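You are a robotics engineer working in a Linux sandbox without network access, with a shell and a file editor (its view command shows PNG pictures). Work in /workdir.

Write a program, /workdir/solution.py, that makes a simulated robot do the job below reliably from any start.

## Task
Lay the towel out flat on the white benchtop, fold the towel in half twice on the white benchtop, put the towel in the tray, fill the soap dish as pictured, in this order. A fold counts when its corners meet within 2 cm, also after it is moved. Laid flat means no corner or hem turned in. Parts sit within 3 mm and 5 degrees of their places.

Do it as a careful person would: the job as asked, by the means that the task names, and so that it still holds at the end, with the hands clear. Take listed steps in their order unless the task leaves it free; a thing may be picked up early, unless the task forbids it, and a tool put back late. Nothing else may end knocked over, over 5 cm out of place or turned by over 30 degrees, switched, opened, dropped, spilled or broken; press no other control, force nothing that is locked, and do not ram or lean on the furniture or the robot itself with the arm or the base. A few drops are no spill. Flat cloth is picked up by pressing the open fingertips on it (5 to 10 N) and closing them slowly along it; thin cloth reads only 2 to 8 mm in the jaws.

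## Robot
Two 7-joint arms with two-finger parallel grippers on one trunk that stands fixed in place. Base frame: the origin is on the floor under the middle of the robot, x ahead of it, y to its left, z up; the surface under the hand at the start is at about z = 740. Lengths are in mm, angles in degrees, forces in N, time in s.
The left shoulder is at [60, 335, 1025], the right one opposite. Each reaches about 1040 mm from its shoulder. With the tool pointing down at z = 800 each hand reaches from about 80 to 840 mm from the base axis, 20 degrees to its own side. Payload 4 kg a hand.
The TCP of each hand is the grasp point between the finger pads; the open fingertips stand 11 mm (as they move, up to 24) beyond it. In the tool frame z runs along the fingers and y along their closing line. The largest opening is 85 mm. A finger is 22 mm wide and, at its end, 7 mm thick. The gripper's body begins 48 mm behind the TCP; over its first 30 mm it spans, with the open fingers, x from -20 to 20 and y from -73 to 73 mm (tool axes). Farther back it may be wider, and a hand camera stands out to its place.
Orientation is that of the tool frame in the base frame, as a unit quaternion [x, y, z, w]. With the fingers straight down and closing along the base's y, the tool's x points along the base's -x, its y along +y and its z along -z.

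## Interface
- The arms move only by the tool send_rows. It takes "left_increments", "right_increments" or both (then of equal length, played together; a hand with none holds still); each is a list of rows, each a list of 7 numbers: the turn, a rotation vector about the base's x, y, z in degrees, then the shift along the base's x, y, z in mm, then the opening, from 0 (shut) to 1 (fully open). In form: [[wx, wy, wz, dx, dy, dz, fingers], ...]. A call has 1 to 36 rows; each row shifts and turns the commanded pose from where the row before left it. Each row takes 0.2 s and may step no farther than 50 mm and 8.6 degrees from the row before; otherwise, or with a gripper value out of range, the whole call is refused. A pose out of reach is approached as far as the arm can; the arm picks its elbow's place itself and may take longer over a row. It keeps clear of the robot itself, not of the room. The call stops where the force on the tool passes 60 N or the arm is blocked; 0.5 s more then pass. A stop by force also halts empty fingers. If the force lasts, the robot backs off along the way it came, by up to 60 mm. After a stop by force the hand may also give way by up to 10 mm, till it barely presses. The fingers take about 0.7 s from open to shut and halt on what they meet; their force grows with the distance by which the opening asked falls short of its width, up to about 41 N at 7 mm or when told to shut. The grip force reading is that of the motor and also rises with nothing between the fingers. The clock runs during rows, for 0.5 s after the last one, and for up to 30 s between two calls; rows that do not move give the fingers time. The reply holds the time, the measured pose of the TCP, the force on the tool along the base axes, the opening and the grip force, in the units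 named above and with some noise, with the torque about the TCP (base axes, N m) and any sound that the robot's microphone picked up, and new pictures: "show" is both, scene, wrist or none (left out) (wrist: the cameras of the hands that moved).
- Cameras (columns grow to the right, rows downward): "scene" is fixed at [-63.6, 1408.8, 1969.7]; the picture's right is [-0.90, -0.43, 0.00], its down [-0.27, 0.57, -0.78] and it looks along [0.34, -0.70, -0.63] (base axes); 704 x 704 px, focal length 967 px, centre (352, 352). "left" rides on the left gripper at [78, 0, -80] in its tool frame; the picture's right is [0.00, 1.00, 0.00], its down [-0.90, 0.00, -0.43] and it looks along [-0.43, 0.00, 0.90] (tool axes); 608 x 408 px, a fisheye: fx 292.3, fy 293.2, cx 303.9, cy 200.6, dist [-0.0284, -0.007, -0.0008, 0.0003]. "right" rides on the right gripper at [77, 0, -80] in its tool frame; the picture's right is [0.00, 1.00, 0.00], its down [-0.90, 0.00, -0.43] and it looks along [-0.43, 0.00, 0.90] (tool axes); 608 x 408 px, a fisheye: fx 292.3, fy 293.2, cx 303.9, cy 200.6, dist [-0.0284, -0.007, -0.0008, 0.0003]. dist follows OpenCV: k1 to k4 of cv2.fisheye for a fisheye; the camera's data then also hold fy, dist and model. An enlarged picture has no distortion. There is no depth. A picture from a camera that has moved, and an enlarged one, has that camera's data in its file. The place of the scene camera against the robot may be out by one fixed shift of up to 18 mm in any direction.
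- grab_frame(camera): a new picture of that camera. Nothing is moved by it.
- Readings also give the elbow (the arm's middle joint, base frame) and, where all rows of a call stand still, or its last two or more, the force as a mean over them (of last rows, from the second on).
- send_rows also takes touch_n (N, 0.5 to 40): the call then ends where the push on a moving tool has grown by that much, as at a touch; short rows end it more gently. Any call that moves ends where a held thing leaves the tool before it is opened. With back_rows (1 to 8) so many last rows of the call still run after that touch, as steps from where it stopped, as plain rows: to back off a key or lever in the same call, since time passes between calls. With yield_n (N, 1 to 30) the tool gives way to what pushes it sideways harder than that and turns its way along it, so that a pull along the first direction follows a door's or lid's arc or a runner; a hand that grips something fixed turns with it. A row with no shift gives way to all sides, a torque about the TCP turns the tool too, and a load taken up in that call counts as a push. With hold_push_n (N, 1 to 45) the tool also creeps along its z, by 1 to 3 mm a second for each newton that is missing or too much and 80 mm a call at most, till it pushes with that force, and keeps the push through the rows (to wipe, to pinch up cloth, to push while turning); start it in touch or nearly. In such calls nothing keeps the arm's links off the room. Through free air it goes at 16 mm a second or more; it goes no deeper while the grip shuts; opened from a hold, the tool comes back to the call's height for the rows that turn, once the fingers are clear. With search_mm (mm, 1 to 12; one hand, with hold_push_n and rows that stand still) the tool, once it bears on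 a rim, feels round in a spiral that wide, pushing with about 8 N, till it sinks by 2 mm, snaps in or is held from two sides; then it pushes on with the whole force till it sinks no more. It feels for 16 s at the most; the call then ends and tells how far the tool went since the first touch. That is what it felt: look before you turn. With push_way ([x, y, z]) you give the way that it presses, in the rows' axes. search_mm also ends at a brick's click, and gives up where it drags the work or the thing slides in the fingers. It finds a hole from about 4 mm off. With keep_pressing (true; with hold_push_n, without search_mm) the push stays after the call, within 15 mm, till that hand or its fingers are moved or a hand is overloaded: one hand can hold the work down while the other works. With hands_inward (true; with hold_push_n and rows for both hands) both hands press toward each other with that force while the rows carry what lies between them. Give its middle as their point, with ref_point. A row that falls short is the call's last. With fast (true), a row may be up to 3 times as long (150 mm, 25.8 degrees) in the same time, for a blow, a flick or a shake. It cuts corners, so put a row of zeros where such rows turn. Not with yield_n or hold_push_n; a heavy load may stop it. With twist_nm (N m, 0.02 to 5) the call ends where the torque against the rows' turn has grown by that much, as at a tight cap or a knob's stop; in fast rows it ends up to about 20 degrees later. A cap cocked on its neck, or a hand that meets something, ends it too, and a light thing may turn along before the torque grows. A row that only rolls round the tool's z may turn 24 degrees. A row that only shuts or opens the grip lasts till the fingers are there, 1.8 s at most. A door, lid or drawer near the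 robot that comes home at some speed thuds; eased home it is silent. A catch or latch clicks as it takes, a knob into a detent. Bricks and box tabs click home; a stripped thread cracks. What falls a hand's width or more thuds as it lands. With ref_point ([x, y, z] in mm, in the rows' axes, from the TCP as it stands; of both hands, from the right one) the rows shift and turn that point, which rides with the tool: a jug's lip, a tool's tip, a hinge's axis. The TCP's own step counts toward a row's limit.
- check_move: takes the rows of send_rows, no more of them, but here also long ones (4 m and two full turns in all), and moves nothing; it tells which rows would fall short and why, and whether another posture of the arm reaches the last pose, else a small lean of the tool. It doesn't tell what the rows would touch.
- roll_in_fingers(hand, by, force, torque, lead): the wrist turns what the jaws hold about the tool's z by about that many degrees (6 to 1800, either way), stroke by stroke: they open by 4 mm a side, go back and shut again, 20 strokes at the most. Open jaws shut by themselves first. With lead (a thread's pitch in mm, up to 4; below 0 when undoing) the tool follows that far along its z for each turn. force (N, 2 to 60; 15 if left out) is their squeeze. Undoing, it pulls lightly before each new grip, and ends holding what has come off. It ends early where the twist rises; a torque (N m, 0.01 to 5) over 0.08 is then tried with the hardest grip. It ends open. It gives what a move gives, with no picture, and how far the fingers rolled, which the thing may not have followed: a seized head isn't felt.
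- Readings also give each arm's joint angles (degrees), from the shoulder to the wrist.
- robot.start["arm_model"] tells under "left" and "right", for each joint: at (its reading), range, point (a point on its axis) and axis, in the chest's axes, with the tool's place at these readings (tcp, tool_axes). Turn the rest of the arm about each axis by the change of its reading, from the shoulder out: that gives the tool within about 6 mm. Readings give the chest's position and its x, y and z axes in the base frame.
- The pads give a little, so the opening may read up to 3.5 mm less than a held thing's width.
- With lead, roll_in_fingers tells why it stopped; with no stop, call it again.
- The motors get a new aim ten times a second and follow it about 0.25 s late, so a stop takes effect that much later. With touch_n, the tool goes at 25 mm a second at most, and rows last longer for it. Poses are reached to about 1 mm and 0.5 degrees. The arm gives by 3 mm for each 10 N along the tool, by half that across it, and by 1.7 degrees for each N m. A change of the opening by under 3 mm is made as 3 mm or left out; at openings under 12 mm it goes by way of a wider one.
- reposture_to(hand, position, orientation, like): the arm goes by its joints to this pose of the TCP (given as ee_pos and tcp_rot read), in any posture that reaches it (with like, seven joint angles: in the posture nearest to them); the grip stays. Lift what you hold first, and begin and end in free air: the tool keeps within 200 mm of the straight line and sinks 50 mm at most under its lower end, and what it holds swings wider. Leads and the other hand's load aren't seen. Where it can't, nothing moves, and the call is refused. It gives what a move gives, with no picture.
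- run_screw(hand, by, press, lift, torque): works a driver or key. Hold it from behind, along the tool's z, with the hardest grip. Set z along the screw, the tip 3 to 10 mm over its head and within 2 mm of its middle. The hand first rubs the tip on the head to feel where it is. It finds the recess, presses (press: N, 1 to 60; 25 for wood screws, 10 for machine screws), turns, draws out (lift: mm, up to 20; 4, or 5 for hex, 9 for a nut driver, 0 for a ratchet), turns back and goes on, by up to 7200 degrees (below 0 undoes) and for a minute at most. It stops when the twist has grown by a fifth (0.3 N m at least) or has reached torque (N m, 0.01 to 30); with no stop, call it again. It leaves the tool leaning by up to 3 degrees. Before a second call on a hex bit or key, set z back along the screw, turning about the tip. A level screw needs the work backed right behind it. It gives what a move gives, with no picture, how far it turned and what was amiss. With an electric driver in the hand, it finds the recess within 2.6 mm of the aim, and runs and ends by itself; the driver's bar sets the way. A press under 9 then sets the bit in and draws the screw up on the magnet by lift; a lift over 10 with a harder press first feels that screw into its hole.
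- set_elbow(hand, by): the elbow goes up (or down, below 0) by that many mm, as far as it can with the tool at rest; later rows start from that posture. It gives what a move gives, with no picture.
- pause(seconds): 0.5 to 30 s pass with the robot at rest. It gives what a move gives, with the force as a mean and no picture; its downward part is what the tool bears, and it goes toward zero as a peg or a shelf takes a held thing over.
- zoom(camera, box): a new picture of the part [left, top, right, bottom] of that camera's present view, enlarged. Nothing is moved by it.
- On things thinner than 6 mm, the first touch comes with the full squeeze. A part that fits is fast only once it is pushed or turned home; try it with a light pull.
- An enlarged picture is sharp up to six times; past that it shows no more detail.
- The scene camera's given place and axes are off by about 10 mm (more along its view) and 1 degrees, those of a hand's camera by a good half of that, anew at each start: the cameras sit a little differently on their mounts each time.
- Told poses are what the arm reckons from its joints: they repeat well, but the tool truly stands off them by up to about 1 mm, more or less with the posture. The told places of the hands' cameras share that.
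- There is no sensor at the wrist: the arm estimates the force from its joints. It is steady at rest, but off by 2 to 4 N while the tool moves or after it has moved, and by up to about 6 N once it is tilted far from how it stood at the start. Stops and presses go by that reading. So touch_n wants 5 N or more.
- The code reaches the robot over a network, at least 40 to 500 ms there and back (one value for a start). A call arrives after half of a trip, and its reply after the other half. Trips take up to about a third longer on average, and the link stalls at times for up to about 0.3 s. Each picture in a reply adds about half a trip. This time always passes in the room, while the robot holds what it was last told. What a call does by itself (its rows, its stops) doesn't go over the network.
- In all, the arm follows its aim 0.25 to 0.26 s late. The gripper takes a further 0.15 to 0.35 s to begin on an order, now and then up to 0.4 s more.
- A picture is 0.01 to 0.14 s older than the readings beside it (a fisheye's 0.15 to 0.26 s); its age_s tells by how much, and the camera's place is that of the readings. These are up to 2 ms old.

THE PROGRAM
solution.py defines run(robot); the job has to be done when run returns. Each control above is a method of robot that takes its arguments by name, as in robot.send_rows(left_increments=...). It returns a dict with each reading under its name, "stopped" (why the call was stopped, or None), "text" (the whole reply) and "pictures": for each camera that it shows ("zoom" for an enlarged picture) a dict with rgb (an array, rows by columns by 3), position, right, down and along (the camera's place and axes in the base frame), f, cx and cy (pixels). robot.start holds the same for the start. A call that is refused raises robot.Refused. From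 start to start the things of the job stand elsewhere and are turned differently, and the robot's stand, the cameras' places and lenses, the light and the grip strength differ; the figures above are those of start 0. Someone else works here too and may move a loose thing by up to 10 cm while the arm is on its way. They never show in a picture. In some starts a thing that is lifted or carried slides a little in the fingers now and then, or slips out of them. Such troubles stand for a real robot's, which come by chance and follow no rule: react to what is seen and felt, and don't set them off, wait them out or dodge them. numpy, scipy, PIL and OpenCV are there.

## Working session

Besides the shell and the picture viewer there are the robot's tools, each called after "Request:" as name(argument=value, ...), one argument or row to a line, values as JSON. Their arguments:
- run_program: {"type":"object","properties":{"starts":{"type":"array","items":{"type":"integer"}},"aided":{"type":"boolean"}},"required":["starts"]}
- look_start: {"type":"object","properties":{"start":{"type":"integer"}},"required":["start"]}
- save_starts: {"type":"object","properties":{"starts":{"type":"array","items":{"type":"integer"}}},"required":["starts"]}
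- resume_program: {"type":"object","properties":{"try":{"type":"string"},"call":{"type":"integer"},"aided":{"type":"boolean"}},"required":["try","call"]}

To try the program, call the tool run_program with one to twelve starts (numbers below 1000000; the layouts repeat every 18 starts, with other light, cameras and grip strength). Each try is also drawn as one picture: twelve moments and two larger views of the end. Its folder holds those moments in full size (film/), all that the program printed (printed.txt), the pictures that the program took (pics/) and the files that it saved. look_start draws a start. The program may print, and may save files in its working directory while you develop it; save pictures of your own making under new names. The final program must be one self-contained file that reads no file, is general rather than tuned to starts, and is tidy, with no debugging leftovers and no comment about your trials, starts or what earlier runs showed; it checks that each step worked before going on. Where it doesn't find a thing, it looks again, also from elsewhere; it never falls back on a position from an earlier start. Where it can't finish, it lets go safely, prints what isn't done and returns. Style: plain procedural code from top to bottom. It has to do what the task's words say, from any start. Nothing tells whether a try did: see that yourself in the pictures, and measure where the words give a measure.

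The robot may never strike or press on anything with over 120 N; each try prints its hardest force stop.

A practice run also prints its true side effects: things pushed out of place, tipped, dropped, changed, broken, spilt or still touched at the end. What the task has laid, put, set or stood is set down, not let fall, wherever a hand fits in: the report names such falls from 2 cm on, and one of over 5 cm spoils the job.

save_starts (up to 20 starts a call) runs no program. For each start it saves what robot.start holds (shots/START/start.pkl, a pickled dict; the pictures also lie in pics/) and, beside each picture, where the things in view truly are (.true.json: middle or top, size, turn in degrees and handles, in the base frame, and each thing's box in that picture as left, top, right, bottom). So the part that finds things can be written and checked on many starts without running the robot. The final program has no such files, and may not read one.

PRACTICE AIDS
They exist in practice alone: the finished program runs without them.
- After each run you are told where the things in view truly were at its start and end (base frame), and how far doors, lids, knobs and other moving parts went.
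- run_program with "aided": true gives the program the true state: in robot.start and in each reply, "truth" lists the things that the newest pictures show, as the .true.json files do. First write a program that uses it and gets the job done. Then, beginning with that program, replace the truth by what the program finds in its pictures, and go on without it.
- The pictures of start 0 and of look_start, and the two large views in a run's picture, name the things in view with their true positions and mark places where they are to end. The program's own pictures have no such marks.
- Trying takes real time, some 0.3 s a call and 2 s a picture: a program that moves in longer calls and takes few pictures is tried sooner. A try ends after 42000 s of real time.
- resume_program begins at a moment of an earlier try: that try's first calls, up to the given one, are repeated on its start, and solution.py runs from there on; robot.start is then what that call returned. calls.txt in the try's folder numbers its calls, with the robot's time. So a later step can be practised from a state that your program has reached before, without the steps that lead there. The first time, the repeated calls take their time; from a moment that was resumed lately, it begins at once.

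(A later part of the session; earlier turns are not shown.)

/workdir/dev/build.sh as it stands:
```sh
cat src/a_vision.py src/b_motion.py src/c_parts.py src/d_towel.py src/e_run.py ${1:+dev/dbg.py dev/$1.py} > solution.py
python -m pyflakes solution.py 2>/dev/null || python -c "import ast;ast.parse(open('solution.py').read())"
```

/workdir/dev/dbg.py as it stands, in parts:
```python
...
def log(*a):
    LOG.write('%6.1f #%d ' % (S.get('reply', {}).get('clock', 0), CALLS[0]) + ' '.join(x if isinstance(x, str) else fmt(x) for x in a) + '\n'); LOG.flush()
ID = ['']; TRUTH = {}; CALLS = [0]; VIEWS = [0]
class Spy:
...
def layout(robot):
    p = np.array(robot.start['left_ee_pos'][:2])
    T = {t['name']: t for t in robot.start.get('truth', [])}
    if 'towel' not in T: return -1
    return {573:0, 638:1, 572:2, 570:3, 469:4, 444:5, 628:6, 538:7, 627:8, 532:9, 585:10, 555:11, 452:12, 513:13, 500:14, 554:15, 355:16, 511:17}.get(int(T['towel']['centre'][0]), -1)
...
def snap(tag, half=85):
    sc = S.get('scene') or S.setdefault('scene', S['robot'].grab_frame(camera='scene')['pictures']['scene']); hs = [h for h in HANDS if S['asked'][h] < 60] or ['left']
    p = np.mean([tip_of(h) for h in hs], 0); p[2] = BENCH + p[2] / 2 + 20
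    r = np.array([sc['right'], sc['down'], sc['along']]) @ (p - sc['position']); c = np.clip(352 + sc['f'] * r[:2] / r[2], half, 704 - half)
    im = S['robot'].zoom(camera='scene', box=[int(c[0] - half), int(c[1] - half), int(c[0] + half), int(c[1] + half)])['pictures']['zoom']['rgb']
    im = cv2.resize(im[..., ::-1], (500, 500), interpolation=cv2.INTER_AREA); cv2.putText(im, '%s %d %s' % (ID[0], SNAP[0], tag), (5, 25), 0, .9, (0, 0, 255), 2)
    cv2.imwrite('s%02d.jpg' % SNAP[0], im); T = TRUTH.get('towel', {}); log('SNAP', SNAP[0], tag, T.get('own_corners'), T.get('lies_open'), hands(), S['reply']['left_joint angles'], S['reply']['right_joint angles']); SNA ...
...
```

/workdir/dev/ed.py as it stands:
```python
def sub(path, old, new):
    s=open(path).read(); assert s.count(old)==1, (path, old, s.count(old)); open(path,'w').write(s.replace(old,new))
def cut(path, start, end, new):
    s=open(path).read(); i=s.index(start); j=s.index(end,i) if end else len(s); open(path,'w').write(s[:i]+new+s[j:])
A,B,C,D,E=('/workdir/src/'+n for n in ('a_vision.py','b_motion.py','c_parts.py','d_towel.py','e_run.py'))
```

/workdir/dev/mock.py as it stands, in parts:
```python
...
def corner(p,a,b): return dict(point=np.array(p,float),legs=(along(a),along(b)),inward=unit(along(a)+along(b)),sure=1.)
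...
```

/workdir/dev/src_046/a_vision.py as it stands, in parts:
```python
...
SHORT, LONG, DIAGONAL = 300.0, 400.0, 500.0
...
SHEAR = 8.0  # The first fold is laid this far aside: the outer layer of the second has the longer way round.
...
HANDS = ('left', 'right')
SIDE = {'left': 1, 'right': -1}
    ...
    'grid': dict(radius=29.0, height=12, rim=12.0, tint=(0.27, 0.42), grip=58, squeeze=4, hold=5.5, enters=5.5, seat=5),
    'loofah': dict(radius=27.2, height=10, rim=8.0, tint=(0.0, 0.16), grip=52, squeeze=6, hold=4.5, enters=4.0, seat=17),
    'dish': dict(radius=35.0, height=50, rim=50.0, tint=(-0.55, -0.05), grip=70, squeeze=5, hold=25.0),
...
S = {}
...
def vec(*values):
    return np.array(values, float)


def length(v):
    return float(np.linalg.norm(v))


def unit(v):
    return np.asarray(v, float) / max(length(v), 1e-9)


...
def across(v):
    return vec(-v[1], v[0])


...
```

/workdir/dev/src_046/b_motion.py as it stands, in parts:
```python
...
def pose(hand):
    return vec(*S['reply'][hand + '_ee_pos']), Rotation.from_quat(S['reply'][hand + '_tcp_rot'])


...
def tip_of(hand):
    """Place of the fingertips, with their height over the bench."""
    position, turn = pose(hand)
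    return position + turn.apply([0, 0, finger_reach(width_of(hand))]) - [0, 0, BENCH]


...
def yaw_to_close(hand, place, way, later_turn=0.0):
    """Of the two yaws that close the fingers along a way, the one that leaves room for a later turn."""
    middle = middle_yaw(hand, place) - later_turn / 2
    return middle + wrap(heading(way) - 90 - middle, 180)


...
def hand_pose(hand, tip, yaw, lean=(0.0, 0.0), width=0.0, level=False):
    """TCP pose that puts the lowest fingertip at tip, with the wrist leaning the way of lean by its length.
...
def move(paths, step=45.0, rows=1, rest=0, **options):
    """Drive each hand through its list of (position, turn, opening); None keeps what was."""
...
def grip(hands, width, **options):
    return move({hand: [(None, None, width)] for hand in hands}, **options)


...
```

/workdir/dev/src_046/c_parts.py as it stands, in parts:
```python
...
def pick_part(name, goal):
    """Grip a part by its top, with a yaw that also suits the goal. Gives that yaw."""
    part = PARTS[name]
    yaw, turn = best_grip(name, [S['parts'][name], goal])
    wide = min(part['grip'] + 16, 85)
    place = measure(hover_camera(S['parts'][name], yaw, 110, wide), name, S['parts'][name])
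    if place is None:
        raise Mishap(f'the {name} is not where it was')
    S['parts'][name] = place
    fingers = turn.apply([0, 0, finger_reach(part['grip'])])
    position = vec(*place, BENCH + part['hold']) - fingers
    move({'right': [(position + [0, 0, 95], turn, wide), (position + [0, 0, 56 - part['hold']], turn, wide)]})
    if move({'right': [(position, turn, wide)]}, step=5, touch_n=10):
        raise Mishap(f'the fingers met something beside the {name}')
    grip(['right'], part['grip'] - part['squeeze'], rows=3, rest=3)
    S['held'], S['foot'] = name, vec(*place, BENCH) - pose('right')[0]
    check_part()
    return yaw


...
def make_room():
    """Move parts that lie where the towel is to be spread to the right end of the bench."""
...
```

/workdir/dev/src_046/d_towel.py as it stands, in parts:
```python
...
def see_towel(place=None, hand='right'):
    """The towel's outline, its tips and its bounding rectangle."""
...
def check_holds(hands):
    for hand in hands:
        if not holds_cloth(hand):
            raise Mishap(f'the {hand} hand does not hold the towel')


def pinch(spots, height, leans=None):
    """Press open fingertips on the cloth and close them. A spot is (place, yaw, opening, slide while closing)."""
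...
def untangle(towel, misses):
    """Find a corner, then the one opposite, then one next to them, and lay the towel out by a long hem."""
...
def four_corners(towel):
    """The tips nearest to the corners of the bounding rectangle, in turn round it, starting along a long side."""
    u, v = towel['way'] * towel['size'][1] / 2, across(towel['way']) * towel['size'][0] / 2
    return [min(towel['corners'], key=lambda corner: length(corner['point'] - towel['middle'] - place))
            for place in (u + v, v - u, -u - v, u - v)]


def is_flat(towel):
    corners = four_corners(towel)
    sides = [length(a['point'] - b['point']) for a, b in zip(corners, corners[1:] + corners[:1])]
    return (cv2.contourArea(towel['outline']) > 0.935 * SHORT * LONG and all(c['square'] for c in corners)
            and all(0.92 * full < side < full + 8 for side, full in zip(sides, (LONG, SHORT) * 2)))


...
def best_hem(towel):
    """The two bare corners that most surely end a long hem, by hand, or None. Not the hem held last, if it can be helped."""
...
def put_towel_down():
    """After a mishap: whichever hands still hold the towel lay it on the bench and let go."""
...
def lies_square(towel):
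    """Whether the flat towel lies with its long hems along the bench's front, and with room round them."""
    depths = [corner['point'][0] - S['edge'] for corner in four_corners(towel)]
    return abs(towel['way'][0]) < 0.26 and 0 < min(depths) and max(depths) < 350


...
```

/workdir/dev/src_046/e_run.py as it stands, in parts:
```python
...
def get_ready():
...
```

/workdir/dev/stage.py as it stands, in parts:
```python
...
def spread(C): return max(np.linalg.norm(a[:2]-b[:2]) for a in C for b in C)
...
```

Request:
run_program(
  starts=[33,19,13],
  aided=true,
)

```text
start 33: the program ran to its end; ended at 333 s after 189 calls; force stops 0; side effects: none; picture: runs/047_start33/film.png
truly, at the start (base frame, mm): towel middle [554.0, 134.0, 761.0], its own corners [[653.0, 124.0, 743.0], [526.0, 45.0, 743.0], [516.0, 17.0, 783.0], [592.0, 250.0, 744.0]], 29% lying open; white benchtop top [700.0, 110.0, 740.0], turned -90.0 degrees; wash tray top [516.0, 447.0, 746.0], turned -73.0 degrees; soap dish middle [429.0, -36.0, 765.0], turned -179.0 degrees; drain grid middle [559.0, -90.0, 746.0], turned -152.0 degrees; loofah pad middle [473.0, -346.0, 745.0], turned 175.0 degrees; round soap middle [388.0, -227.0, 748.0], turned 175.0 degrees; dish lid middle [573.0, -288.0, 754.0], turned 75.0 degrees; tray middle [516.0, 447.0, 754.0], turned -73.0 degrees; peel carton middle [550.0, -560.0, 749.0], turned -100.0 degrees; soap leaflet middle [887.0, -129.0, 873.0], turned -74.0 degrees; turmeric carton middle [450.0, -565.0, 749.0], turned -82.0 degrees
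truly, at the end (base frame, mm): towel middle [554.0, 134.0, 761.0], its own corners [[653.0, 124.0, 743.0], [526.0, 45.0, 743.0], [516.0, 17.0, 783.0], [592.0, 250.0, 744.0]], 29% lying open; white benchtop top [700.0, 110.0, 740.0], turned -90.0 degrees; wash tray top [516.0, 447.0, 746.0], turned -73.0 degrees; soap dish middle [429.0, -36.0, 765.0], turned -179.0 degrees; drain grid middle [559.0, -90.0, 746.0], turned -152.0 degrees; loofah pad middle [481.0, -343.0, 745.0], turned 169.0 degrees; round soap middle [388.0, -227.0, 748.0], turned 175.0 degrees; dish lid middle [573.0, -288.0, 754.0], turned 75.0 degrees; turmeric carton middle [450.0, -565.0, 749.0], turned -82.0 degrees; peel carton middle [550.0, -560.0, 749.0], turned -100.0 degrees; rosewater carton middle [640.0, -565.0, 749.0], turned -86.0 degrees; gift box left front ear middle [440.0, -695.0, 741.0], turned to -0.0 degrees (shut 90.0, open 0.0); gift box left side middle [540.0, -694.0, 741.0], turned to -0.0 degrees (shut 90.0, open 0.0); gift box left back ear middle [638.0, -695.0, 741.0], turned to 0.0 degrees (shut 90.0, open 0.0); tray middle [516.0, 447.0, 754.0], turned -73.0 degrees
truly, parts that move: gift box left front ear turns from 90 (shut) to 0 (open) degrees: -0 at the start, -0 to -0 on the way, -0 at the end; gift box left side turns from 90 (shut) to 0 (open) degrees: -0 at the start, -0 to -0 on the way, -0 at the end; gift box left back ear turns from 90 (shut) to 0 (open) degrees: 0 at the start, 0 to 0 on the way, 0 at the end; gift box left lid wing turns from 90 (shut) to 0 (open) degrees: 0 at the start, 0 to 0 on the way, 0 at the end

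start 19: the program ran to its end; ended at 343 s after 191 calls; force stops 1, the hardest at 60 N; side effects: none; picture: runs/047_start19/film.png
truly, at the start (base frame, mm): towel middle [638.0, -118.0, 762.0], its own corners [[730.0, -81.0, 743.0], [652.0, -208.0, 743.0], [657.0, -240.0, 783.0], [617.0, 3.0, 743.0]], 29% lying open; white benchtop top [800.0, -90.0, 740.0], turned -90.0 degrees; wash tray top [644.0, 235.0, 746.0], turned -102.0 degrees; soap dish middle [564.0, -445.0, 765.0], turned 85.0 degrees; drain grid middle [585.0, -558.0, 746.0], turned 167.0 degrees; loofah pad middle [475.0, -479.0, 745.0], turned 103.0 degrees; round soap middle [538.0, -302.0, 748.0], turned -24.0 degrees; dish lid middle [702.0, -426.0, 754.0], turned -110.0 degrees; tray middle [644.0, 235.0, 754.0], turned -102.0 degrees
truly, at the end (base frame, mm): towel middle [638.0, -118.0, 762.0], its own corners [[730.0, -81.0, 743.0], [652.0, -208.0, 743.0], [657.0, -240.0, 783.0], [617.0, 3.0, 743.0]], 29% lying open; white benchtop top [800.0, -90.0, 740.0], turned -90.0 degrees; soap dish middle [564.0, -445.0, 765.0], turned 85.0 degrees; drain grid middle [585.0, -558.0, 746.0], turned 167.0 degrees; loofah pad middle [469.0, -461.0, 745.0], turned 101.0 degrees; round soap middle [538.0, -302.0, 748.0], turned -24.0 degrees; dish lid middle [702.0, -426.0, 754.0], turned -110.0 degrees; turmeric carton middle [550.0, -765.0, 749.0], turned -82.0 degrees; peel carton middle [650.0, -760.0, 749.0], turned -100.0 degrees; rosewater carton middle [740.0, -765.0, 749.0], turned -86.0 degrees
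truly, parts that move: gift box left front ear turns from 90 (shut) to 0 (open) degrees: -0 at the start, -0 to -0 on the way, -0 at the end; gift box left side turns from 90 (shut) to 0 (open) degrees: -0 at the start, -0 to -0 on the way, -0 at the end

start 13: the program ran to its end; ended at 328 s after 187 calls; force stops 0; side effects: none; picture: runs/047_start13/film.png
truly, at the start (base frame, mm): towel middle [513.0, -47.0, 761.0], its own corners [[615.0, -44.0, 743.0], [506.0, -147.0, 743.0], [466.0, -180.0, 783.0], [536.0, 63.0, 744.0]], 30% lying open; white benchtop top [700.0, -40.0, 740.0], turned -90.0 degrees; wash tray top [541.0, 256.0, 746.0], turned -120.0 degrees; soap dish middle [438.0, -444.0, 765.0], turned -171.0 degrees; drain grid middle [431.0, -280.0, 746.0], turned 147.0 degrees; loofah pad middle [658.0, -409.0, 745.0], turned -170.0 degrees; round soap middle [576.0, -505.0, 748.0], turned -55.0 degrees; dish lid middle [569.0, -374.0, 754.0], turned -171.0 degrees; tray middle [541.0, 256.0, 754.0], turned -120.0 degrees; turmeric carton middle [450.0, -715.0, 749.0], turned -82.0 degrees; peel carton middle [550.0, -710.0, 749.0], turned -100.0 degrees; rosewater carton middle [640.0, -715.0, 749.0], turned -86.0 degrees
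truly, at the end (base frame, mm): towel middle [513.0, -47.0, 761.0], its own corners [[615.0, -44.0, 743.0], [506.0, -147.0, 743.0], [466.0, -180.0, 783.0], [536.0, 63.0, 744.0]], 30% lying open; white benchtop top [700.0, -40.0, 740.0], turned -90.0 degrees; wash tray top [541.0, 256.0, 746.0], turned -120.0 degrees; soap dish middle [438.0, -444.0, 765.0], turned -171.0 degrees; drain grid middle [431.0, -280.0, 746.0], turned 147.0 degrees; loofah pad middle [656.0, -415.0, 745.0], turned -180.0 degrees; round soap middle [576.0, -505.0, 748.0], turned -55.0 degrees; dish lid middle [555.0, -366.0, 754.0], turned -177.0 degrees; soap leaflet middle [866.0, -168.0, 873.0], turned -100.0 degrees; rosewater carton middle [640.0, -715.0, 749.0], turned -86.0 degrees; peel carton middle [550.0, -710.0, 749.0], turned -100.0 degrees; turmeric carton middle [450.0, -715.0, 749.0], turned -82.0 degrees; gift box left back ear middle [638.0, -845.0, 741.0], turned to 0.0 degrees (shut 90.0, open 0.0)
truly, parts that move: gift box left front ear turns from 90 (shut) to 0 (open) degrees: -0 at the start, -0 to -0 on the way, -0 at the end; gift box left side turns from 90 (shut) to 0 (open) degrees: -0 at the start, -0 to -0 on the way, -0 at the end; gift box left back ear turns from 90 (shut) to 0 (open) degrees: 0 at the start, 0 to 0 on the way, 0 at the end; gift box front wall turns from 90 (shut) to 0 (open) degrees: -0 at the start, -0 to -0 on the way, -0 at the end; gift box wall top turns from 90 (shut) to 0 (open) degrees: -0 at the start, -0 to -0 on the way, -0 at the end; gift box left lid wing turns from 90 (shut) to 0 (open) degrees: 0 at the start, 0 to 0 on the way, 0 at the end
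```

```bash
cd /workdir; for s in 33 19 13; do echo == $s; sed -n '/TRIAL 0/,$p' runs/047_start$s/log.txt | grep -v measure | cut -c1-150 | sed -E 's/^ *[0-9.]+ #[0-9]+ +//; s/tip \([-0-9]+,[-0-9]+,/z(/; s/F \([-0-9.]+,[-0-9.]+,/Fz(/' | tr '\n' '|' | sed 's/TRIAL/\nT/g' | cut -c1-420; echo; done
```

```text
== 33

T 0 4.5 (60.7,53.3,46,46,46,46)|down w 68.0 g 0.00 z(8.8) Fz(0.60) |grip w 46.2 g 15.3 z(4.3) Fz(0.10) |true (473,-346,745) 0 175|lifted w 46.9 g 0.50 z(14.1) Fz(0.80) STOPPED|true (473,-346,745) 0 174|back w 45.9 g 0.80 z(8.3) Fz(1.70) |
T 1 4.5 (46,46,46)|down w 68.0 g 0.10 z(8.5) Fz(-1.60) |grip w 47.6 g 2.70 z(4.4) Fz(0.30) |true (474,-347,745) 0 174|lifted w 47.9 g 4.9 z(84.1) Fz(0.10) |true (413,-346,825) 0 174|back w 47.9 g 4.9 z(7.3) Fz(-0.20) |
T 2 4.5 (42,42,42)|down w 68.7 g 0.00 z(10.1) Fz(0.90) |grip w 42.2 g 1.00 z(7.9) Fz(8.0) |true (476,-343,744) 0 171|lifted w 41.5 g 0.00 z(84.9) Fz(0.00) |true (475,-344,745) 0 171|back w 42.2 g 0.50 z(8.4) Fz(4.7) |
T 3 2.50 (60.7,53.3,46,46,46,46)|down w 68.7 g 0.10 z(6.6) Fz(1.50) |grip w 46.2 g 6.1 z(1.63) Fz(-0.80) |true (476,-344,745) 0 170|lifted w 45.6 g 0.10 z(10.6) Fz(-0.20) STOPPED|true (476,-344,745) 0 170|back w 45.9 g 0.70 z(7.9) Fz(8.5) |
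T 4 2.50 (46,46,46)|down w 68.7 g 0.00 z(6.1) Fz(0.60) |grip w 49.3 g 2.50 z(2.46) Fz(-1.20) |true (476,-345,746) 0 169|lifted w 46.2 g 0.00 z(21.2) Fz(-0.80) STOPPED|true (476,-345,745) 0 169|back w 46.9 g 0.80 z(7.9) Fz(6.7) |
T 5 2.50 (42,42,42)|down w 68.3 g 0.10 z(6.9) Fz(-1.00) |grip w 44.9 g 11.0 z(2.82) Fz(1.50) |true (476,-345,745) 0 169|lifted w 44.9 g 10.4 z(82.4) Fz(1.50) |true (416,-345,823) 0 169|back w 44.9 g 10.3 z(5.7) Fz(0.00) |
T 6 4.5 (60.7,53.3,46,46,46,46)|down w 68.0 g 0.00 z(9.3) Fz(-0.30) |grip w 45.9 g 0.00 z(8.8) Fz(1.90) STOPPED|true (479,-342,745) 1 169|regrip w 45.9 g 0.00 z(8.9) Fz(1.80) |true (479,-342,745) 2 169|lifted w 45.9 g 0.10 z(88.6) Fz(-0.50) |true (479,-342,745) 0 169|back w 45.9 g 0.80 z(8.3) Fz(4.8) |
T 7 4.5 (46,46,46)|down w 68.0 g 0.10 z(8.7) Fz(-0.10) |grip w 50.7 g 12.1 z(4.4) Fz(0.40) STOPPED|true (479,-342,745) 0 169|regrip w 49.6 g 18.0 z(3.9) Fz(0.50) STOPPED|true (480,-342,745) 0 169|lifted w 49.0 g 0.10 z(29.3) Fz(0.90) STOPPED|true (479,-342,745) 0 169|back w 45.9 g 0.90 z(8.9) Fz(4.5) |
T 8 4.5 (42,42,42)|down w 68.0 g 0.10 z(9.2) Fz(0.30) |grip w 44.9 g 10.8 z(5.6) Fz(3.3) |true (479,-342,745) 0 169|lifted w 44.9 g 11.1 z(85.1) Fz(-0.50) |true (419,-342,823) 0 169|back w 44.9 g 10.5 z(7.1) Fz(0.10) |
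T 9 2.50 (60.7,53.3,46,46,46,46)|down w 68.0 g 0.10 z(7.2) Fz(1.60) |grip w 49.0 g 12.2 z(3.0) Fz(1.70) STOPPED|true (479,-343,745) 0 169|regrip w 46.9 g 5.3 z(2.54) Fz(1.20) |true (479,-343,745) 0 169|lifted w 47.6 g 4.1 z(83.0) Fz(0.40) |true (419,-343,824) 0 169|back w 47.6 g 4.4 z(5.2) Fz(0.20) |
T 10 2.50 (46,46,46)|down w 68.3 g 0.00 z(7.0) Fz(1.00) |grip w 47.9 g 9.7 z(2.21) Fz(0.80) |true (480,-343,745) 0 169|lifted w 47.3 g 0.10 z(33.5) Fz(0.40) STOPPED|true (480,-342,745) 0 169|back w 46.2 g 0.80 z(7.7) Fz(9.0) |
T 11 2.50 (42,42,42)|down w 68.3 g 0.00 z(8.0) Fz(0.20) |grip w 44.9 g 10.8 z(4.3) Fz(2.40) |true (481,-342,745) 0 169|lifted w 44.9 g 10.5 z(83.1) Fz(-0.10) |true (420,-342,823) 0 169|back w 44.9 g 10.5 z(5.3) Fz(1.20) |

== 19

T 0 4.5 (60.7,53.3,46,46,46,46)|down w 68.0 g 0.00 z(8.8) Fz(1.20) |grip w 47.7 g 10.5 z(4.3) Fz(0.30) |true (475,-479,745) 0 102|lifted w 48.5 g 0.00 z(23.5) Fz(0.80) STOPPED|true (474,-479,745) 0 101|back w 45.6 g 0.10 z(8.6) Fz(2.90) |
T 1 4.5 (46,46,46)|down w 68.4 g 0.10 z(8.0) Fz(0.10) |grip w 49.6 g 12.3 z(3.9) Fz(0.00) STOPPED|true (474,-477,745) 0 101|regrip w 43.1 g 20.0 z(4.2) Fz(3.1) |true (475,-477,745) 0 101|lifted w 46.0 g 0.60 z(9.5) Fz(0.60) STOPPED|true (466,-475,745) 0 100|back w 46.0 g 0.60 z(8.5) Fz(3.2) |
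T 2 4.5 (42,42,42)|down w 68.0 g 0.10 z(9.6) Fz(1.40) |grip w 42.4 g 1.50 z(8.0) Fz(7.6) |true (467,-470,744) 0 101|lifted w 42.4 g 0.00 z(84.6) Fz(1.00) |true (467,-470,745) 0 101|back w 42.4 g 0.70 z(8.5) Fz(3.1) |
T 3 2.50 (60.7,53.3,46,46,46,46)|down w 68.4 g 0.00 z(6.2) Fz(-0.80) |grip w 50.7 g 15.7 z(2.02) Fz(0.10) STOPPED|true (468,-466,745) 0 102|regrip w 47.7 g 4.6 z(2.08) Fz(1.20) |true (468,-466,745) 0 102|lifted w 47.7 g 4.8 z(81.6) Fz(-0.40) |true (407,-466,825) 0 102|back w 47.7 g 4.2 z(5.0) Fz(-1.30) |
T 4 2.50 (46,46,46)|down w 68.4 g 0.10 z(6.8) Fz(0.30) |grip w 46.4 g 13.6 z(2.06) Fz(1.10) |true (468,-466,745) 0 101|lifted w 47.1 g 0.00 z(66.1) Fz(0.10) STOPPED|true (467,-466,745) 0 101|back w 45.6 g 3.9 z(7.9) Fz(6.5) |
T 5 2.50 (42,42,42)|down w 68.0 g 0.10 z(6.7) Fz(-1.30) |grip w 44.5 g 13.0 z(4.0) Fz(2.00) |true (468,-467,745) 0 101|lifted w 44.5 g 12.4 z(82.2) Fz(0.50) |true (407,-467,824) 0 101|back w 44.5 g 12.4 z(5.2) Fz(0.00) |
T 6 4.5 (60.7,53.3,46,46,46,46)|down w 68.0 g 0.00 z(8.6) Fz(1.10) |grip w 50.4 g 9.8 z(4.5) Fz(1.60) STOPPED|true (467,-466,745) 0 101|regrip w 50.0 g 2.40 z(4.7) Fz(1.60) STOPPED|true (466,-466,745) 0 101|lifted w 47.1 g 0.00 z(27.4) Fz(1.20) STOPPED|true (467,-466,745) 0 101|back w 45.2 g 1.90 z(8.4) Fz(5.0) |
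T 7 4.5 (46,46,46)|down w 68.8 g 0.00 z(9.9) Fz(1.50) |grip w 46.0 g 0.30 z(9.0) Fz(4.4) STOPPED|true (468,-461,744) 0 102|regrip w 45.6 g 0.50 z(8.7) Fz(3.5) |true (468,-461,744) 0 102|lifted w 45.6 g 0.00 z(87.3) Fz(-0.30) |true (468,-461,745) 0 102|back w 45.6 g 0.80 z(8.5) Fz(2.00) |
T 8 4.5 (42,42,42)|down w 68.0 g 0.10 z(9.0) Fz(0.40) |grip w 44.5 g 12.7 z(5.5) Fz(2.50) |true (469,-459,745) 0 101|lifted w 44.8 g 10.5 z(84.1) Fz(-0.70) |true (408,-459,824) 0 101|back w 44.8 g 10.4 z(7.3) Fz(0.70) |
T 9 2.50 (60.7,53.3,46,46,46,46)|down w 68.0 g 0.00 z(6.7) Fz(0.60) |grip w 48.8 g 11.5 z(2.47) Fz(1.50) |true (468,-460,745) 0 101|lifted w 46.0 g 0.00 z(27.9) Fz(0.50) STOPPED|true (469,-460,745) 0 101|back w 46.4 g 0.60 z(7.8) Fz(6.9) |
T 10 2.50 (46,46,46)|down w 68.0 g 0.00 z(6.6) Fz(0.90) |grip w 49.2 g 9.3 z(2.24) Fz(1.10) |true (469,-459,745) 0 101|lifted w 48.5 g 0.10 z(29.7) Fz(0.20) STOPPED|true (469,-461,745) 0 101|back w 45.6 g 0.80 z(8.0) Fz(7.1) |
T 11 2.50 (42,42,42)|down w 68.4 g 0.10 z(8.2) Fz(-0.30) |grip w 44.5 g 12.6 z(4.4) Fz(2.90) |true (469,-461,745) 0 101|lifted w 44.5 g 12.2 z(83.5) Fz(1.00) |true (409,-460,824) 0 101|back w 44.5 g 12.1 z(5.4) Fz(-0.10) |

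== 13

T 0 4.5 (60.7,53.3,46,46,46,46)|down w 68.3 g 0.10 z(7.2) Fz(0.00) |grip w 53.0 g 1.50 z(4.2) Fz(-1.10) STOPPED|true (657,-410,745) 0 -170|regrip w 48.3 g 5.0 z(4.0) Fz(1.40) |true (657,-410,745) 0 -170|lifted w 48.3 g 4.9 z(83.9) Fz(-3.1) |true (597,-409,824) 0 -170|back w 48.3 g 5.1 z(6.9) Fz(0.60) |
T 1 4.5 (46,46,46)|down w 68.7 g 0.10 z(8.9) Fz(-0.30) |grip w 47.9 g 6.4 z(5.2) Fz(2.00) |true (658,-410,745) 0 -171|lifted w 47.9 g 5.7 z(84.4) Fz(-2.80) |true (598,-409,824) 0 -171|back w 47.9 g 5.9 z(6.6) Fz(0.60) |
T 2 4.5 (42,42,42)|down w 68.3 g 0.10 z(9.2) Fz(-0.20) |grip w 45.9 g 10.9 z(6.1) Fz(1.50) |true (658,-411,745) 0 -172|lifted w 45.9 g 9.9 z(84.5) Fz(-2.90) |true (597,-410,824) 0 -172|back w 45.9 g 10.8 z(7.1) Fz(-1.10) |
T 3 2.50 (60.7,53.3,46,46,46,46)|down w 68.0 g 0.10 z(6.5) Fz(1.10) |grip w 47.9 g 9.7 z(2.61) Fz(2.10) |true (657,-411,745) 0 -174|lifted w 47.9 g 5.2 z(82.4) Fz(-1.70) |true (597,-410,824) 0 -174|back w 47.9 g 5.0 z(5.2) Fz(-0.90) |
T 4 2.50 (46,46,46)|down w 68.3 g 0.00 z(6.1) Fz(-1.80) |grip w 53.7 g 0.00 z(2.41) Fz(-1.40) |true (657,-411,745) 0 -175|lifted w 48.3 g 3.7 z(6.3) Fz(-1.10) STOPPED|true (597,-410,748) 0 -176|back w 47.6 g 4.7 z(4.8) Fz(-0.60) |
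T 5 2.50 (42,42,42)|down w 68.3 g 0.00 z(6.4) Fz(0.40) |grip w 45.2 g 10.0 z(2.46) Fz(0.00) |true (656,-412,745) 0 -176|lifted w 45.2 g 9.9 z(81.9) Fz(-0.50) |true (596,-411,824) 0 -176|back w 45.2 g 10.2 z(6.2) Fz(-0.80) |
T 6 4.5 (60.7,53.3,46,46,46,46)|down w 68.0 g 0.10 z(7.8) Fz(1.10) |grip w 47.9 g 6.0 z(4.3) Fz(3.7) |true (657,-413,745) 0 -176|lifted w 47.9 g 6.0 z(83.7) Fz(-1.90) |true (597,-413,824) 0 -176|back w 47.9 g 5.7 z(6.5) Fz(1.10) |
T 7 4.5 (46,46,46)|down w 68.3 g 0.10 z(8.9) Fz(-0.40) |grip w 44.5 g 16.0 z(5.4) Fz(2.20) |true (656,-413,745) 0 -176|lifted w 46.2 g 0.20 z(16.5) Fz(-1.50) STOPPED|true (656,-413,745) 0 -176|back w 46.9 g 0.30 z(9.5) Fz(4.8) |
T 8 4.5 (42,42,42)|down w 68.3 g 0.20 z(8.8) Fz(0.10) |grip w 45.9 g 10.2 z(5.4) Fz(2.50) |true (656,-413,745) 0 -176|lifted w 45.9 g 10.8 z(84.4) Fz(-1.40) |true (596,-413,824) 0 -176|back w 45.9 g 10.5 z(7.4) Fz(-0.50) |
T 9 2.50 (60.7,53.3,46,46,46,46)|down w 68.0 g 0.00 z(5.7) Fz(-0.40) |grip w 47.6 g 2.70 z(2.66) Fz(1.10) |true (655,-414,745) 0 -177|lifted w 47.9 g 5.1 z(82.4) Fz(-3.3) |true (594,-413,825) 0 -177|back w 47.9 g 5.1 z(4.6) Fz(-1.40) |
T 10 2.50 (46,46,46)|down w 68.3 g 0.20 z(5.9) Fz(-0.80) |grip w 52.7 g 12.3 z(3.2) Fz(0.40) STOPPED|true (657,-413,745) 0 -177|regrip w 48.3 g 5.9 z(3.2) Fz(1.70) |true (657,-413,745) 0 -177|lifted w 47.9 g 5.7 z(82.4) Fz(-1.20) |true (596,-413,824) 0 -177|back w 47.9 g 5.1 z(5.4) Fz(0.40) |
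T 11 2.50 (42,42,42)|down w 68.3 g 0.10 z(7.2) Fz(1.00) |grip w 45.6 g 9.8 z(3.1) Fz(3.3) |true (656,-414,745) 0 -179|lifted w 45.9 g 10.8 z(82.4) Fz(-2.30) |true (595,-414,824) 0 -179|back w 45.9 g 10.6 z(5.6) Fz(0.40) |
```

```bash
cd /workdir; grep -n "STOP " runs/047_start19/log.txt | grep -v "left the tool" | cut -c1-250; head -12 runs/047_start19/log.txt | cut -c1-250; cat runs/047_start19/printed.txt | head; grep -n "" runs/047_start19/joints.txt | head -8; head -20 runs/047_start19/calls.txt
```

```text
71: 226.2 #96 STOP stopped in row 1 (right hand): the force on the tool passed its limit at 60 N (the readings are from after the stop); the commanded pose is now the measured one
  38.3 #15 fit_mount  -> ((1.31,-0.55,3.3,0.16,-0.00,0.20),0.04) 
  38.3 #15 fit_mount  -> ((1.28,-0.55,3.3,0.16,0.00,0.20),0.04) 
  50.0 #20 measure (pic,loofah,(474,-479)) -> (474,-479) 
  53.5 #22 TRIAL 0 4.5 (60.7,53.3,46,46,46,46)
  53.5 #22    down w 68.0 g 0.00 tip (474,-479,8.8) F (-2.90,0.60,1.20) 
  56.5 #23    grip w 47.7 g 10.5 tip (473,-479,4.3) F (-2.20,1.30,0.30) 
  56.5 #23      true (475,-479,745) 0 102
  58.0 #24    lifted w 48.5 g 0.00 tip (473,-479,23.5) F (-0.80,1.40,0.80) STOPPED
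  61.1 #25      true (474,-479,745) 0 101
  68.5 #26    back w 45.6 g 0.10 tip (474,-479,8.6) F (-1.40,0.00,2.90) 
  73.0 #30 measure (pic,loofah,(474,-479)) -> (474,-478) 
  76.6 #32 TRIAL 1 4.5 (46,46,46)
1:1 reposture_to (-56.9,8.5,-16.3,89.4,2.30,82.5,40.4) (27.0,23.7,51.4,91.0,-19.0,74.5,-153)
2:2 reposture_to (-56.8,8.5,-16.3,89.4,2.30,82.5,40.4) (9.5,4.5,-13.7,83.8,6.2,79.9,-23.6)
3:3 send_rows (-56.8,8.5,-16.3,89.4,2.30,82.5,40.4) (24.3,17.3,-20.7,55.1,18.4,94.9,-39.7)
4:4 send_rows (-56.8,8.5,-16.3,89.4,2.30,82.5,40.4) (-15.2,18.7,-14.7,66.4,4.3,82.5,1.80)
5:6 send_rows (-56.8,8.5,-16.3,89.4,2.30,82.5,40.4) (21.1,18.5,-21.2,78.4,15.6,74.7,-43.6)
6:8 send_rows (-56.8,8.5,-16.3,89.4,2.30,82.5,40.4) (-30.5,11.7,-5.1,86.0,-4.8,70.8,27.0)
7:10 send_rows (-56.8,8.5,-16.2,89.4,2.30,82.5,40.4) (-13.7,36.3,-26.0,94.7,18.9,53.3,70.5)
8:12 send_rows (-56.8,8.5,-16.2,89.4,2.30,82.5,40.4) (1.00,33.4,-2.40,95.3,1.40,51.3,-3.8)
1 5.6 s reposture_to
2 12.9 s reposture_to
3 15.2 s send_rows
4 15.3 s grab_frame
5 18.3 s send_rows
6 18.5 s grab_frame
7 18.7 s zoom
8 22.6 s send_rows
9 22.8 s grab_frame
10 23.0 s zoom
11 26.3 s send_rows
12 26.5 s grab_frame
13 26.7 s zoom
14 30.3 s send_rows
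15 30.5 s grab_frame
16 30.7 s zoom
17 34.3 s send_rows
18 34.4 s grab_frame
19 34.7 s zoom
20 38.3 s send_rows
```

View /workdir/runs/047_start19/film.png

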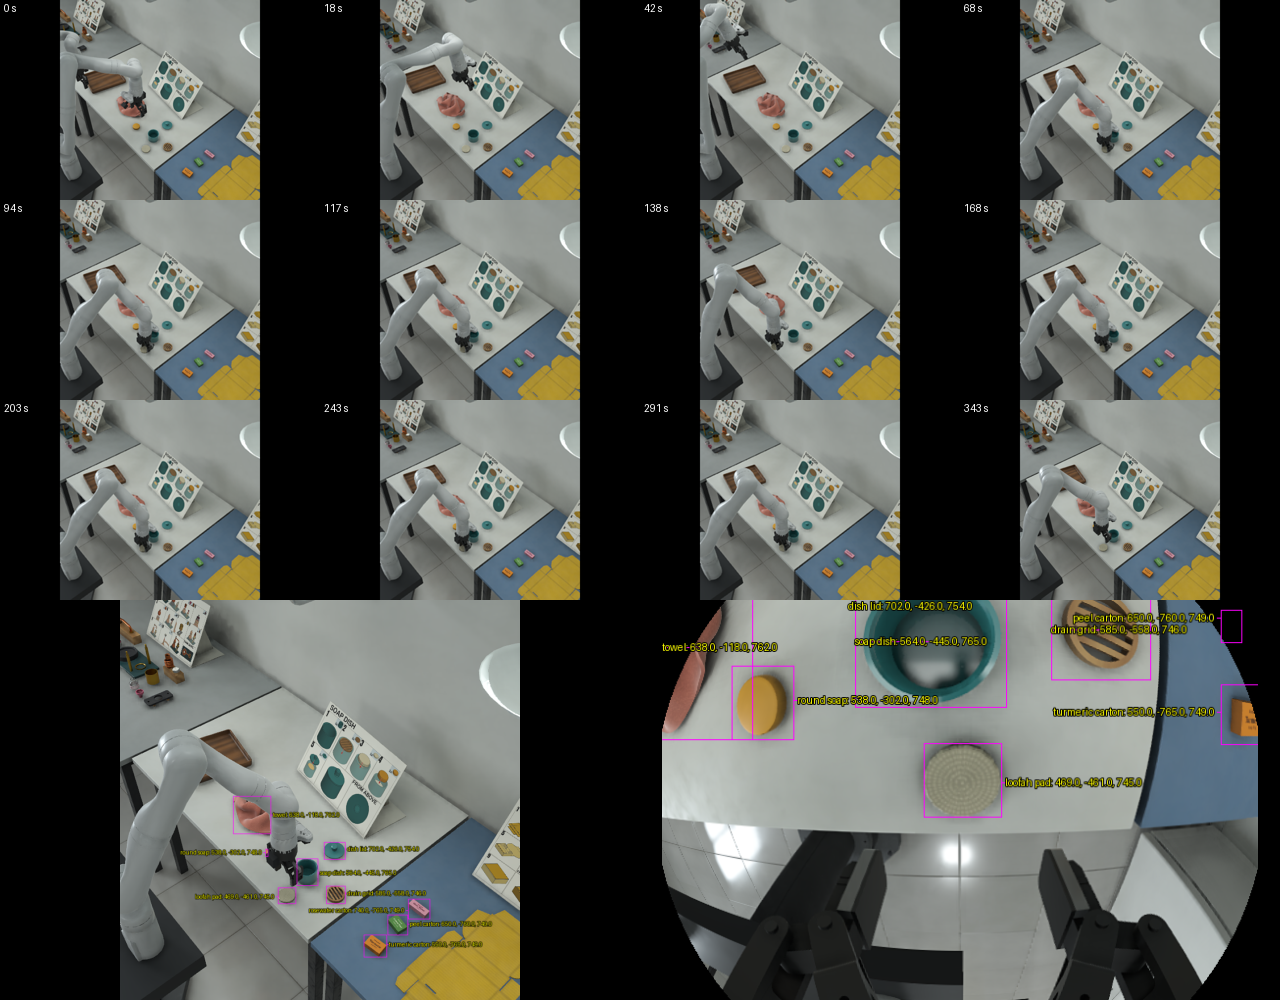

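```bash
cd /workdir; sed -n 62,76p runs/047_start19/log.txt | cut -c1-200; sed -n 1,400p runs/047_start19/calls.txt | awk '$2>215 && $2<232'
```

```text
 203.5 #85      true (467,-466,745) 0 101
 204.8 #86    regrip w 50.0 g 2.40 tip (466,-466,4.7) F (-1.20,1.90,1.60) STOPPED
 204.8 #86      true (466,-466,745) 0 101
 206.5 #87    lifted w 47.1 g 0.00 tip (466,-466,27.4) F (-0.30,0.40,1.20) STOPPED
 209.6 #88      true (467,-466,745) 0 101
 217.4 #89    back w 45.2 g 1.90 tip (466,-465,8.4) F (0.60,0.50,5.0) 
 222.5 #93 measure (pic,loofah,(466,-466)) -> (466,-466) 
 226.2 #95 TRIAL 7 4.5 (46,46,46)
 226.2 #95    down w 68.8 g 0.00 tip (466,-467,9.9) F (0.00,2.70,1.50) 
 226.2 #96 STOP stopped in row 1 (right hand): the force on the tool passed its limit at 60 N (the readings are from after the stop); the commanded pose is now the measured one
 227.6 #96    grip w 46.0 g 0.30 tip (467,-466,9.0) F (-0.90,1.70,4.4) STOPPED
 227.6 #96      true (468,-461,744) 0 102
 229.3 #97    regrip w 45.6 g 0.50 tip (467,-467,8.7) F (-0.70,1.70,3.5) 
 229.3 #97      true (468,-461,744) 0 102
 233.4 #98    lifted w 45.6 g 0.00 tip (467,-467,87.3) F (-0.70,1.40,-0.30) 
122 217.4 s send_rows
123 219.9 s send_rows
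124 221.0 s send_rows
125 222.5 s send_rows
126 222.7 s grab_frame
127 223.1 s zoom
128 224.7 s send_rows
129 226.2 s send_rows
130 227.6 s send_rows
131 227.7 s grab_frame
132 229.3 s send_rows
133 229.4 s grab_frame
```

```bash
cd /workdir; python - <<'E'
exec(open('dev/ed.py').read())
sub(A,"grip=52, squeeze=6, hold=4.5, enters=4.0, seat=17","grip=49, squeeze=7, hold=2.5, enters=3.5, seat=17")
sub(C,"grip(['right'], part['grip'] - part['squeeze'], rows=3, rest=3)","grip(['right'], part['grip'] - part['squeeze'], rest=2)")
E
cat > dev/y2.py <<'E'
VARIANTS = {'A': (28, 0, 30), 'B': (33, 0, 36), 'D': (28, 7, 30), 'E': (22, 0, 24)}
def trial(towel, name):
    depth, scoop, short = VARIANTS[name]
    corners = sorted((corner['point'] for corner in four_corners(towel)), key=lambda point: point[0])
    near, far = (sorted(pair, key=lambda point: point[1]) for pair in (corners[:2], corners[2:]))
    hem, far_hem = unit(near[1] - near[0]), unit(far[1] - far[0])
    way = -across(far_hem)
    half, far_half = length(near[1] - near[0]) / 2 - 18, max(length(far[1] - far[0]), LONG - 8) / 2 - 20
    starts = {hand: np.mean(near, 0) + hem * SIDE[hand] * half for hand in HANDS}
    goals = {hand: np.mean(far, 0) + far_hem * (SIDE[hand] * far_half - SHEAR) - way * (short + 62) for hand in HANDS}
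    yaws = {hand: yaw_to_close(hand, starts[hand], way) for hand in HANDS}
    width = depth - 4 + scoop
    log('> fold_lengthwise', name)
    pinch({hand: (starts[hand] + way * (depth - width / 2), yaws[hand], width, way * (width / 2 - 4)) for hand in HANDS}, 20)
    starts = {hand: tip_of(hand)[:2] for hand in HANDS}
    top = 0.45 * length(goals['left'] - starts['left']) + 10
    def station(hand, share, height):
        place = starts[hand] + (goals[hand] - starts[hand]) * share
        return (*hand_pose(hand, vec(*place, height), yaws[hand], vec(0, 0), level=True), None)
    for arc, step in ((((0.04, 40), (0.25, 0.8 * top), (0.5, top)), 25), (((0.75, 0.7 * top), (0.95, 38), (1, 18)), 20)):
        move({hand: [station(hand, *point) for point in arc] for hand in HANDS}, step)
        check_holds(HANDS)
    if 1: snap(name, 60)
    grip(HANDS, 34, rows=5, rest=1)
    move({hand: [(pose(hand)[0] - pose(hand)[1].apply([0, 0, 60]), None, None)] for hand in HANDS}, 12)
    move({hand: [(pose(hand)[0] + vec(-40, 40 * SIDE[hand], 50), None, None)] for hand in HANDS})
    return far
def run(robot):
    ID[0] = 's%d' % layout(robot); n = layout(robot); robot = Spy(robot)
    S.update({'robot': robot, 'reply': robot.start, 'asked': {hand: 85.0 for hand in HANDS},
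              'mount': {hand: np.zeros(6) for hand in HANDS}, 'white': {hand: np.zeros(2) for hand in HANDS},
              'edge': 1000.0, 'parts': {}, 'fitted': [], 'held': None, 'towel at': 'bench', 'drawn': -1, 'let go': vec(0, 0)})
    get_ready(); make_room(); misses = 0; far = None
    while S['reply']['clock'] < 1050:
        try:
            if misses: put_towel_down()
            towel = see_towel()
            if far is not None:
                hem = {hand: min(towel['corners'], key=lambda c: length(c['point'] - p)) for hand, p in zip(('right', 'left'), far)}; far = None
                spread(hem, {hand: corner['point'] for hand, corner in hem.items()})
            elif is_flat(towel) and lies_square(towel):
                n += 1; far = trial(towel, 'ABDAE'[n % 5])
            else:
                hem = best_hem(towel)
                if hem: spread(hem, {hand: corner['point'] for hand, corner in hem.items()})
                else: untangle(towel, misses)
            misses = 0
        except Mishap as e:
            misses += 1; log('MISHAP', repr(e))
    see_towel()
E
sh dev/build.sh y2
```

```text
(no output)
```

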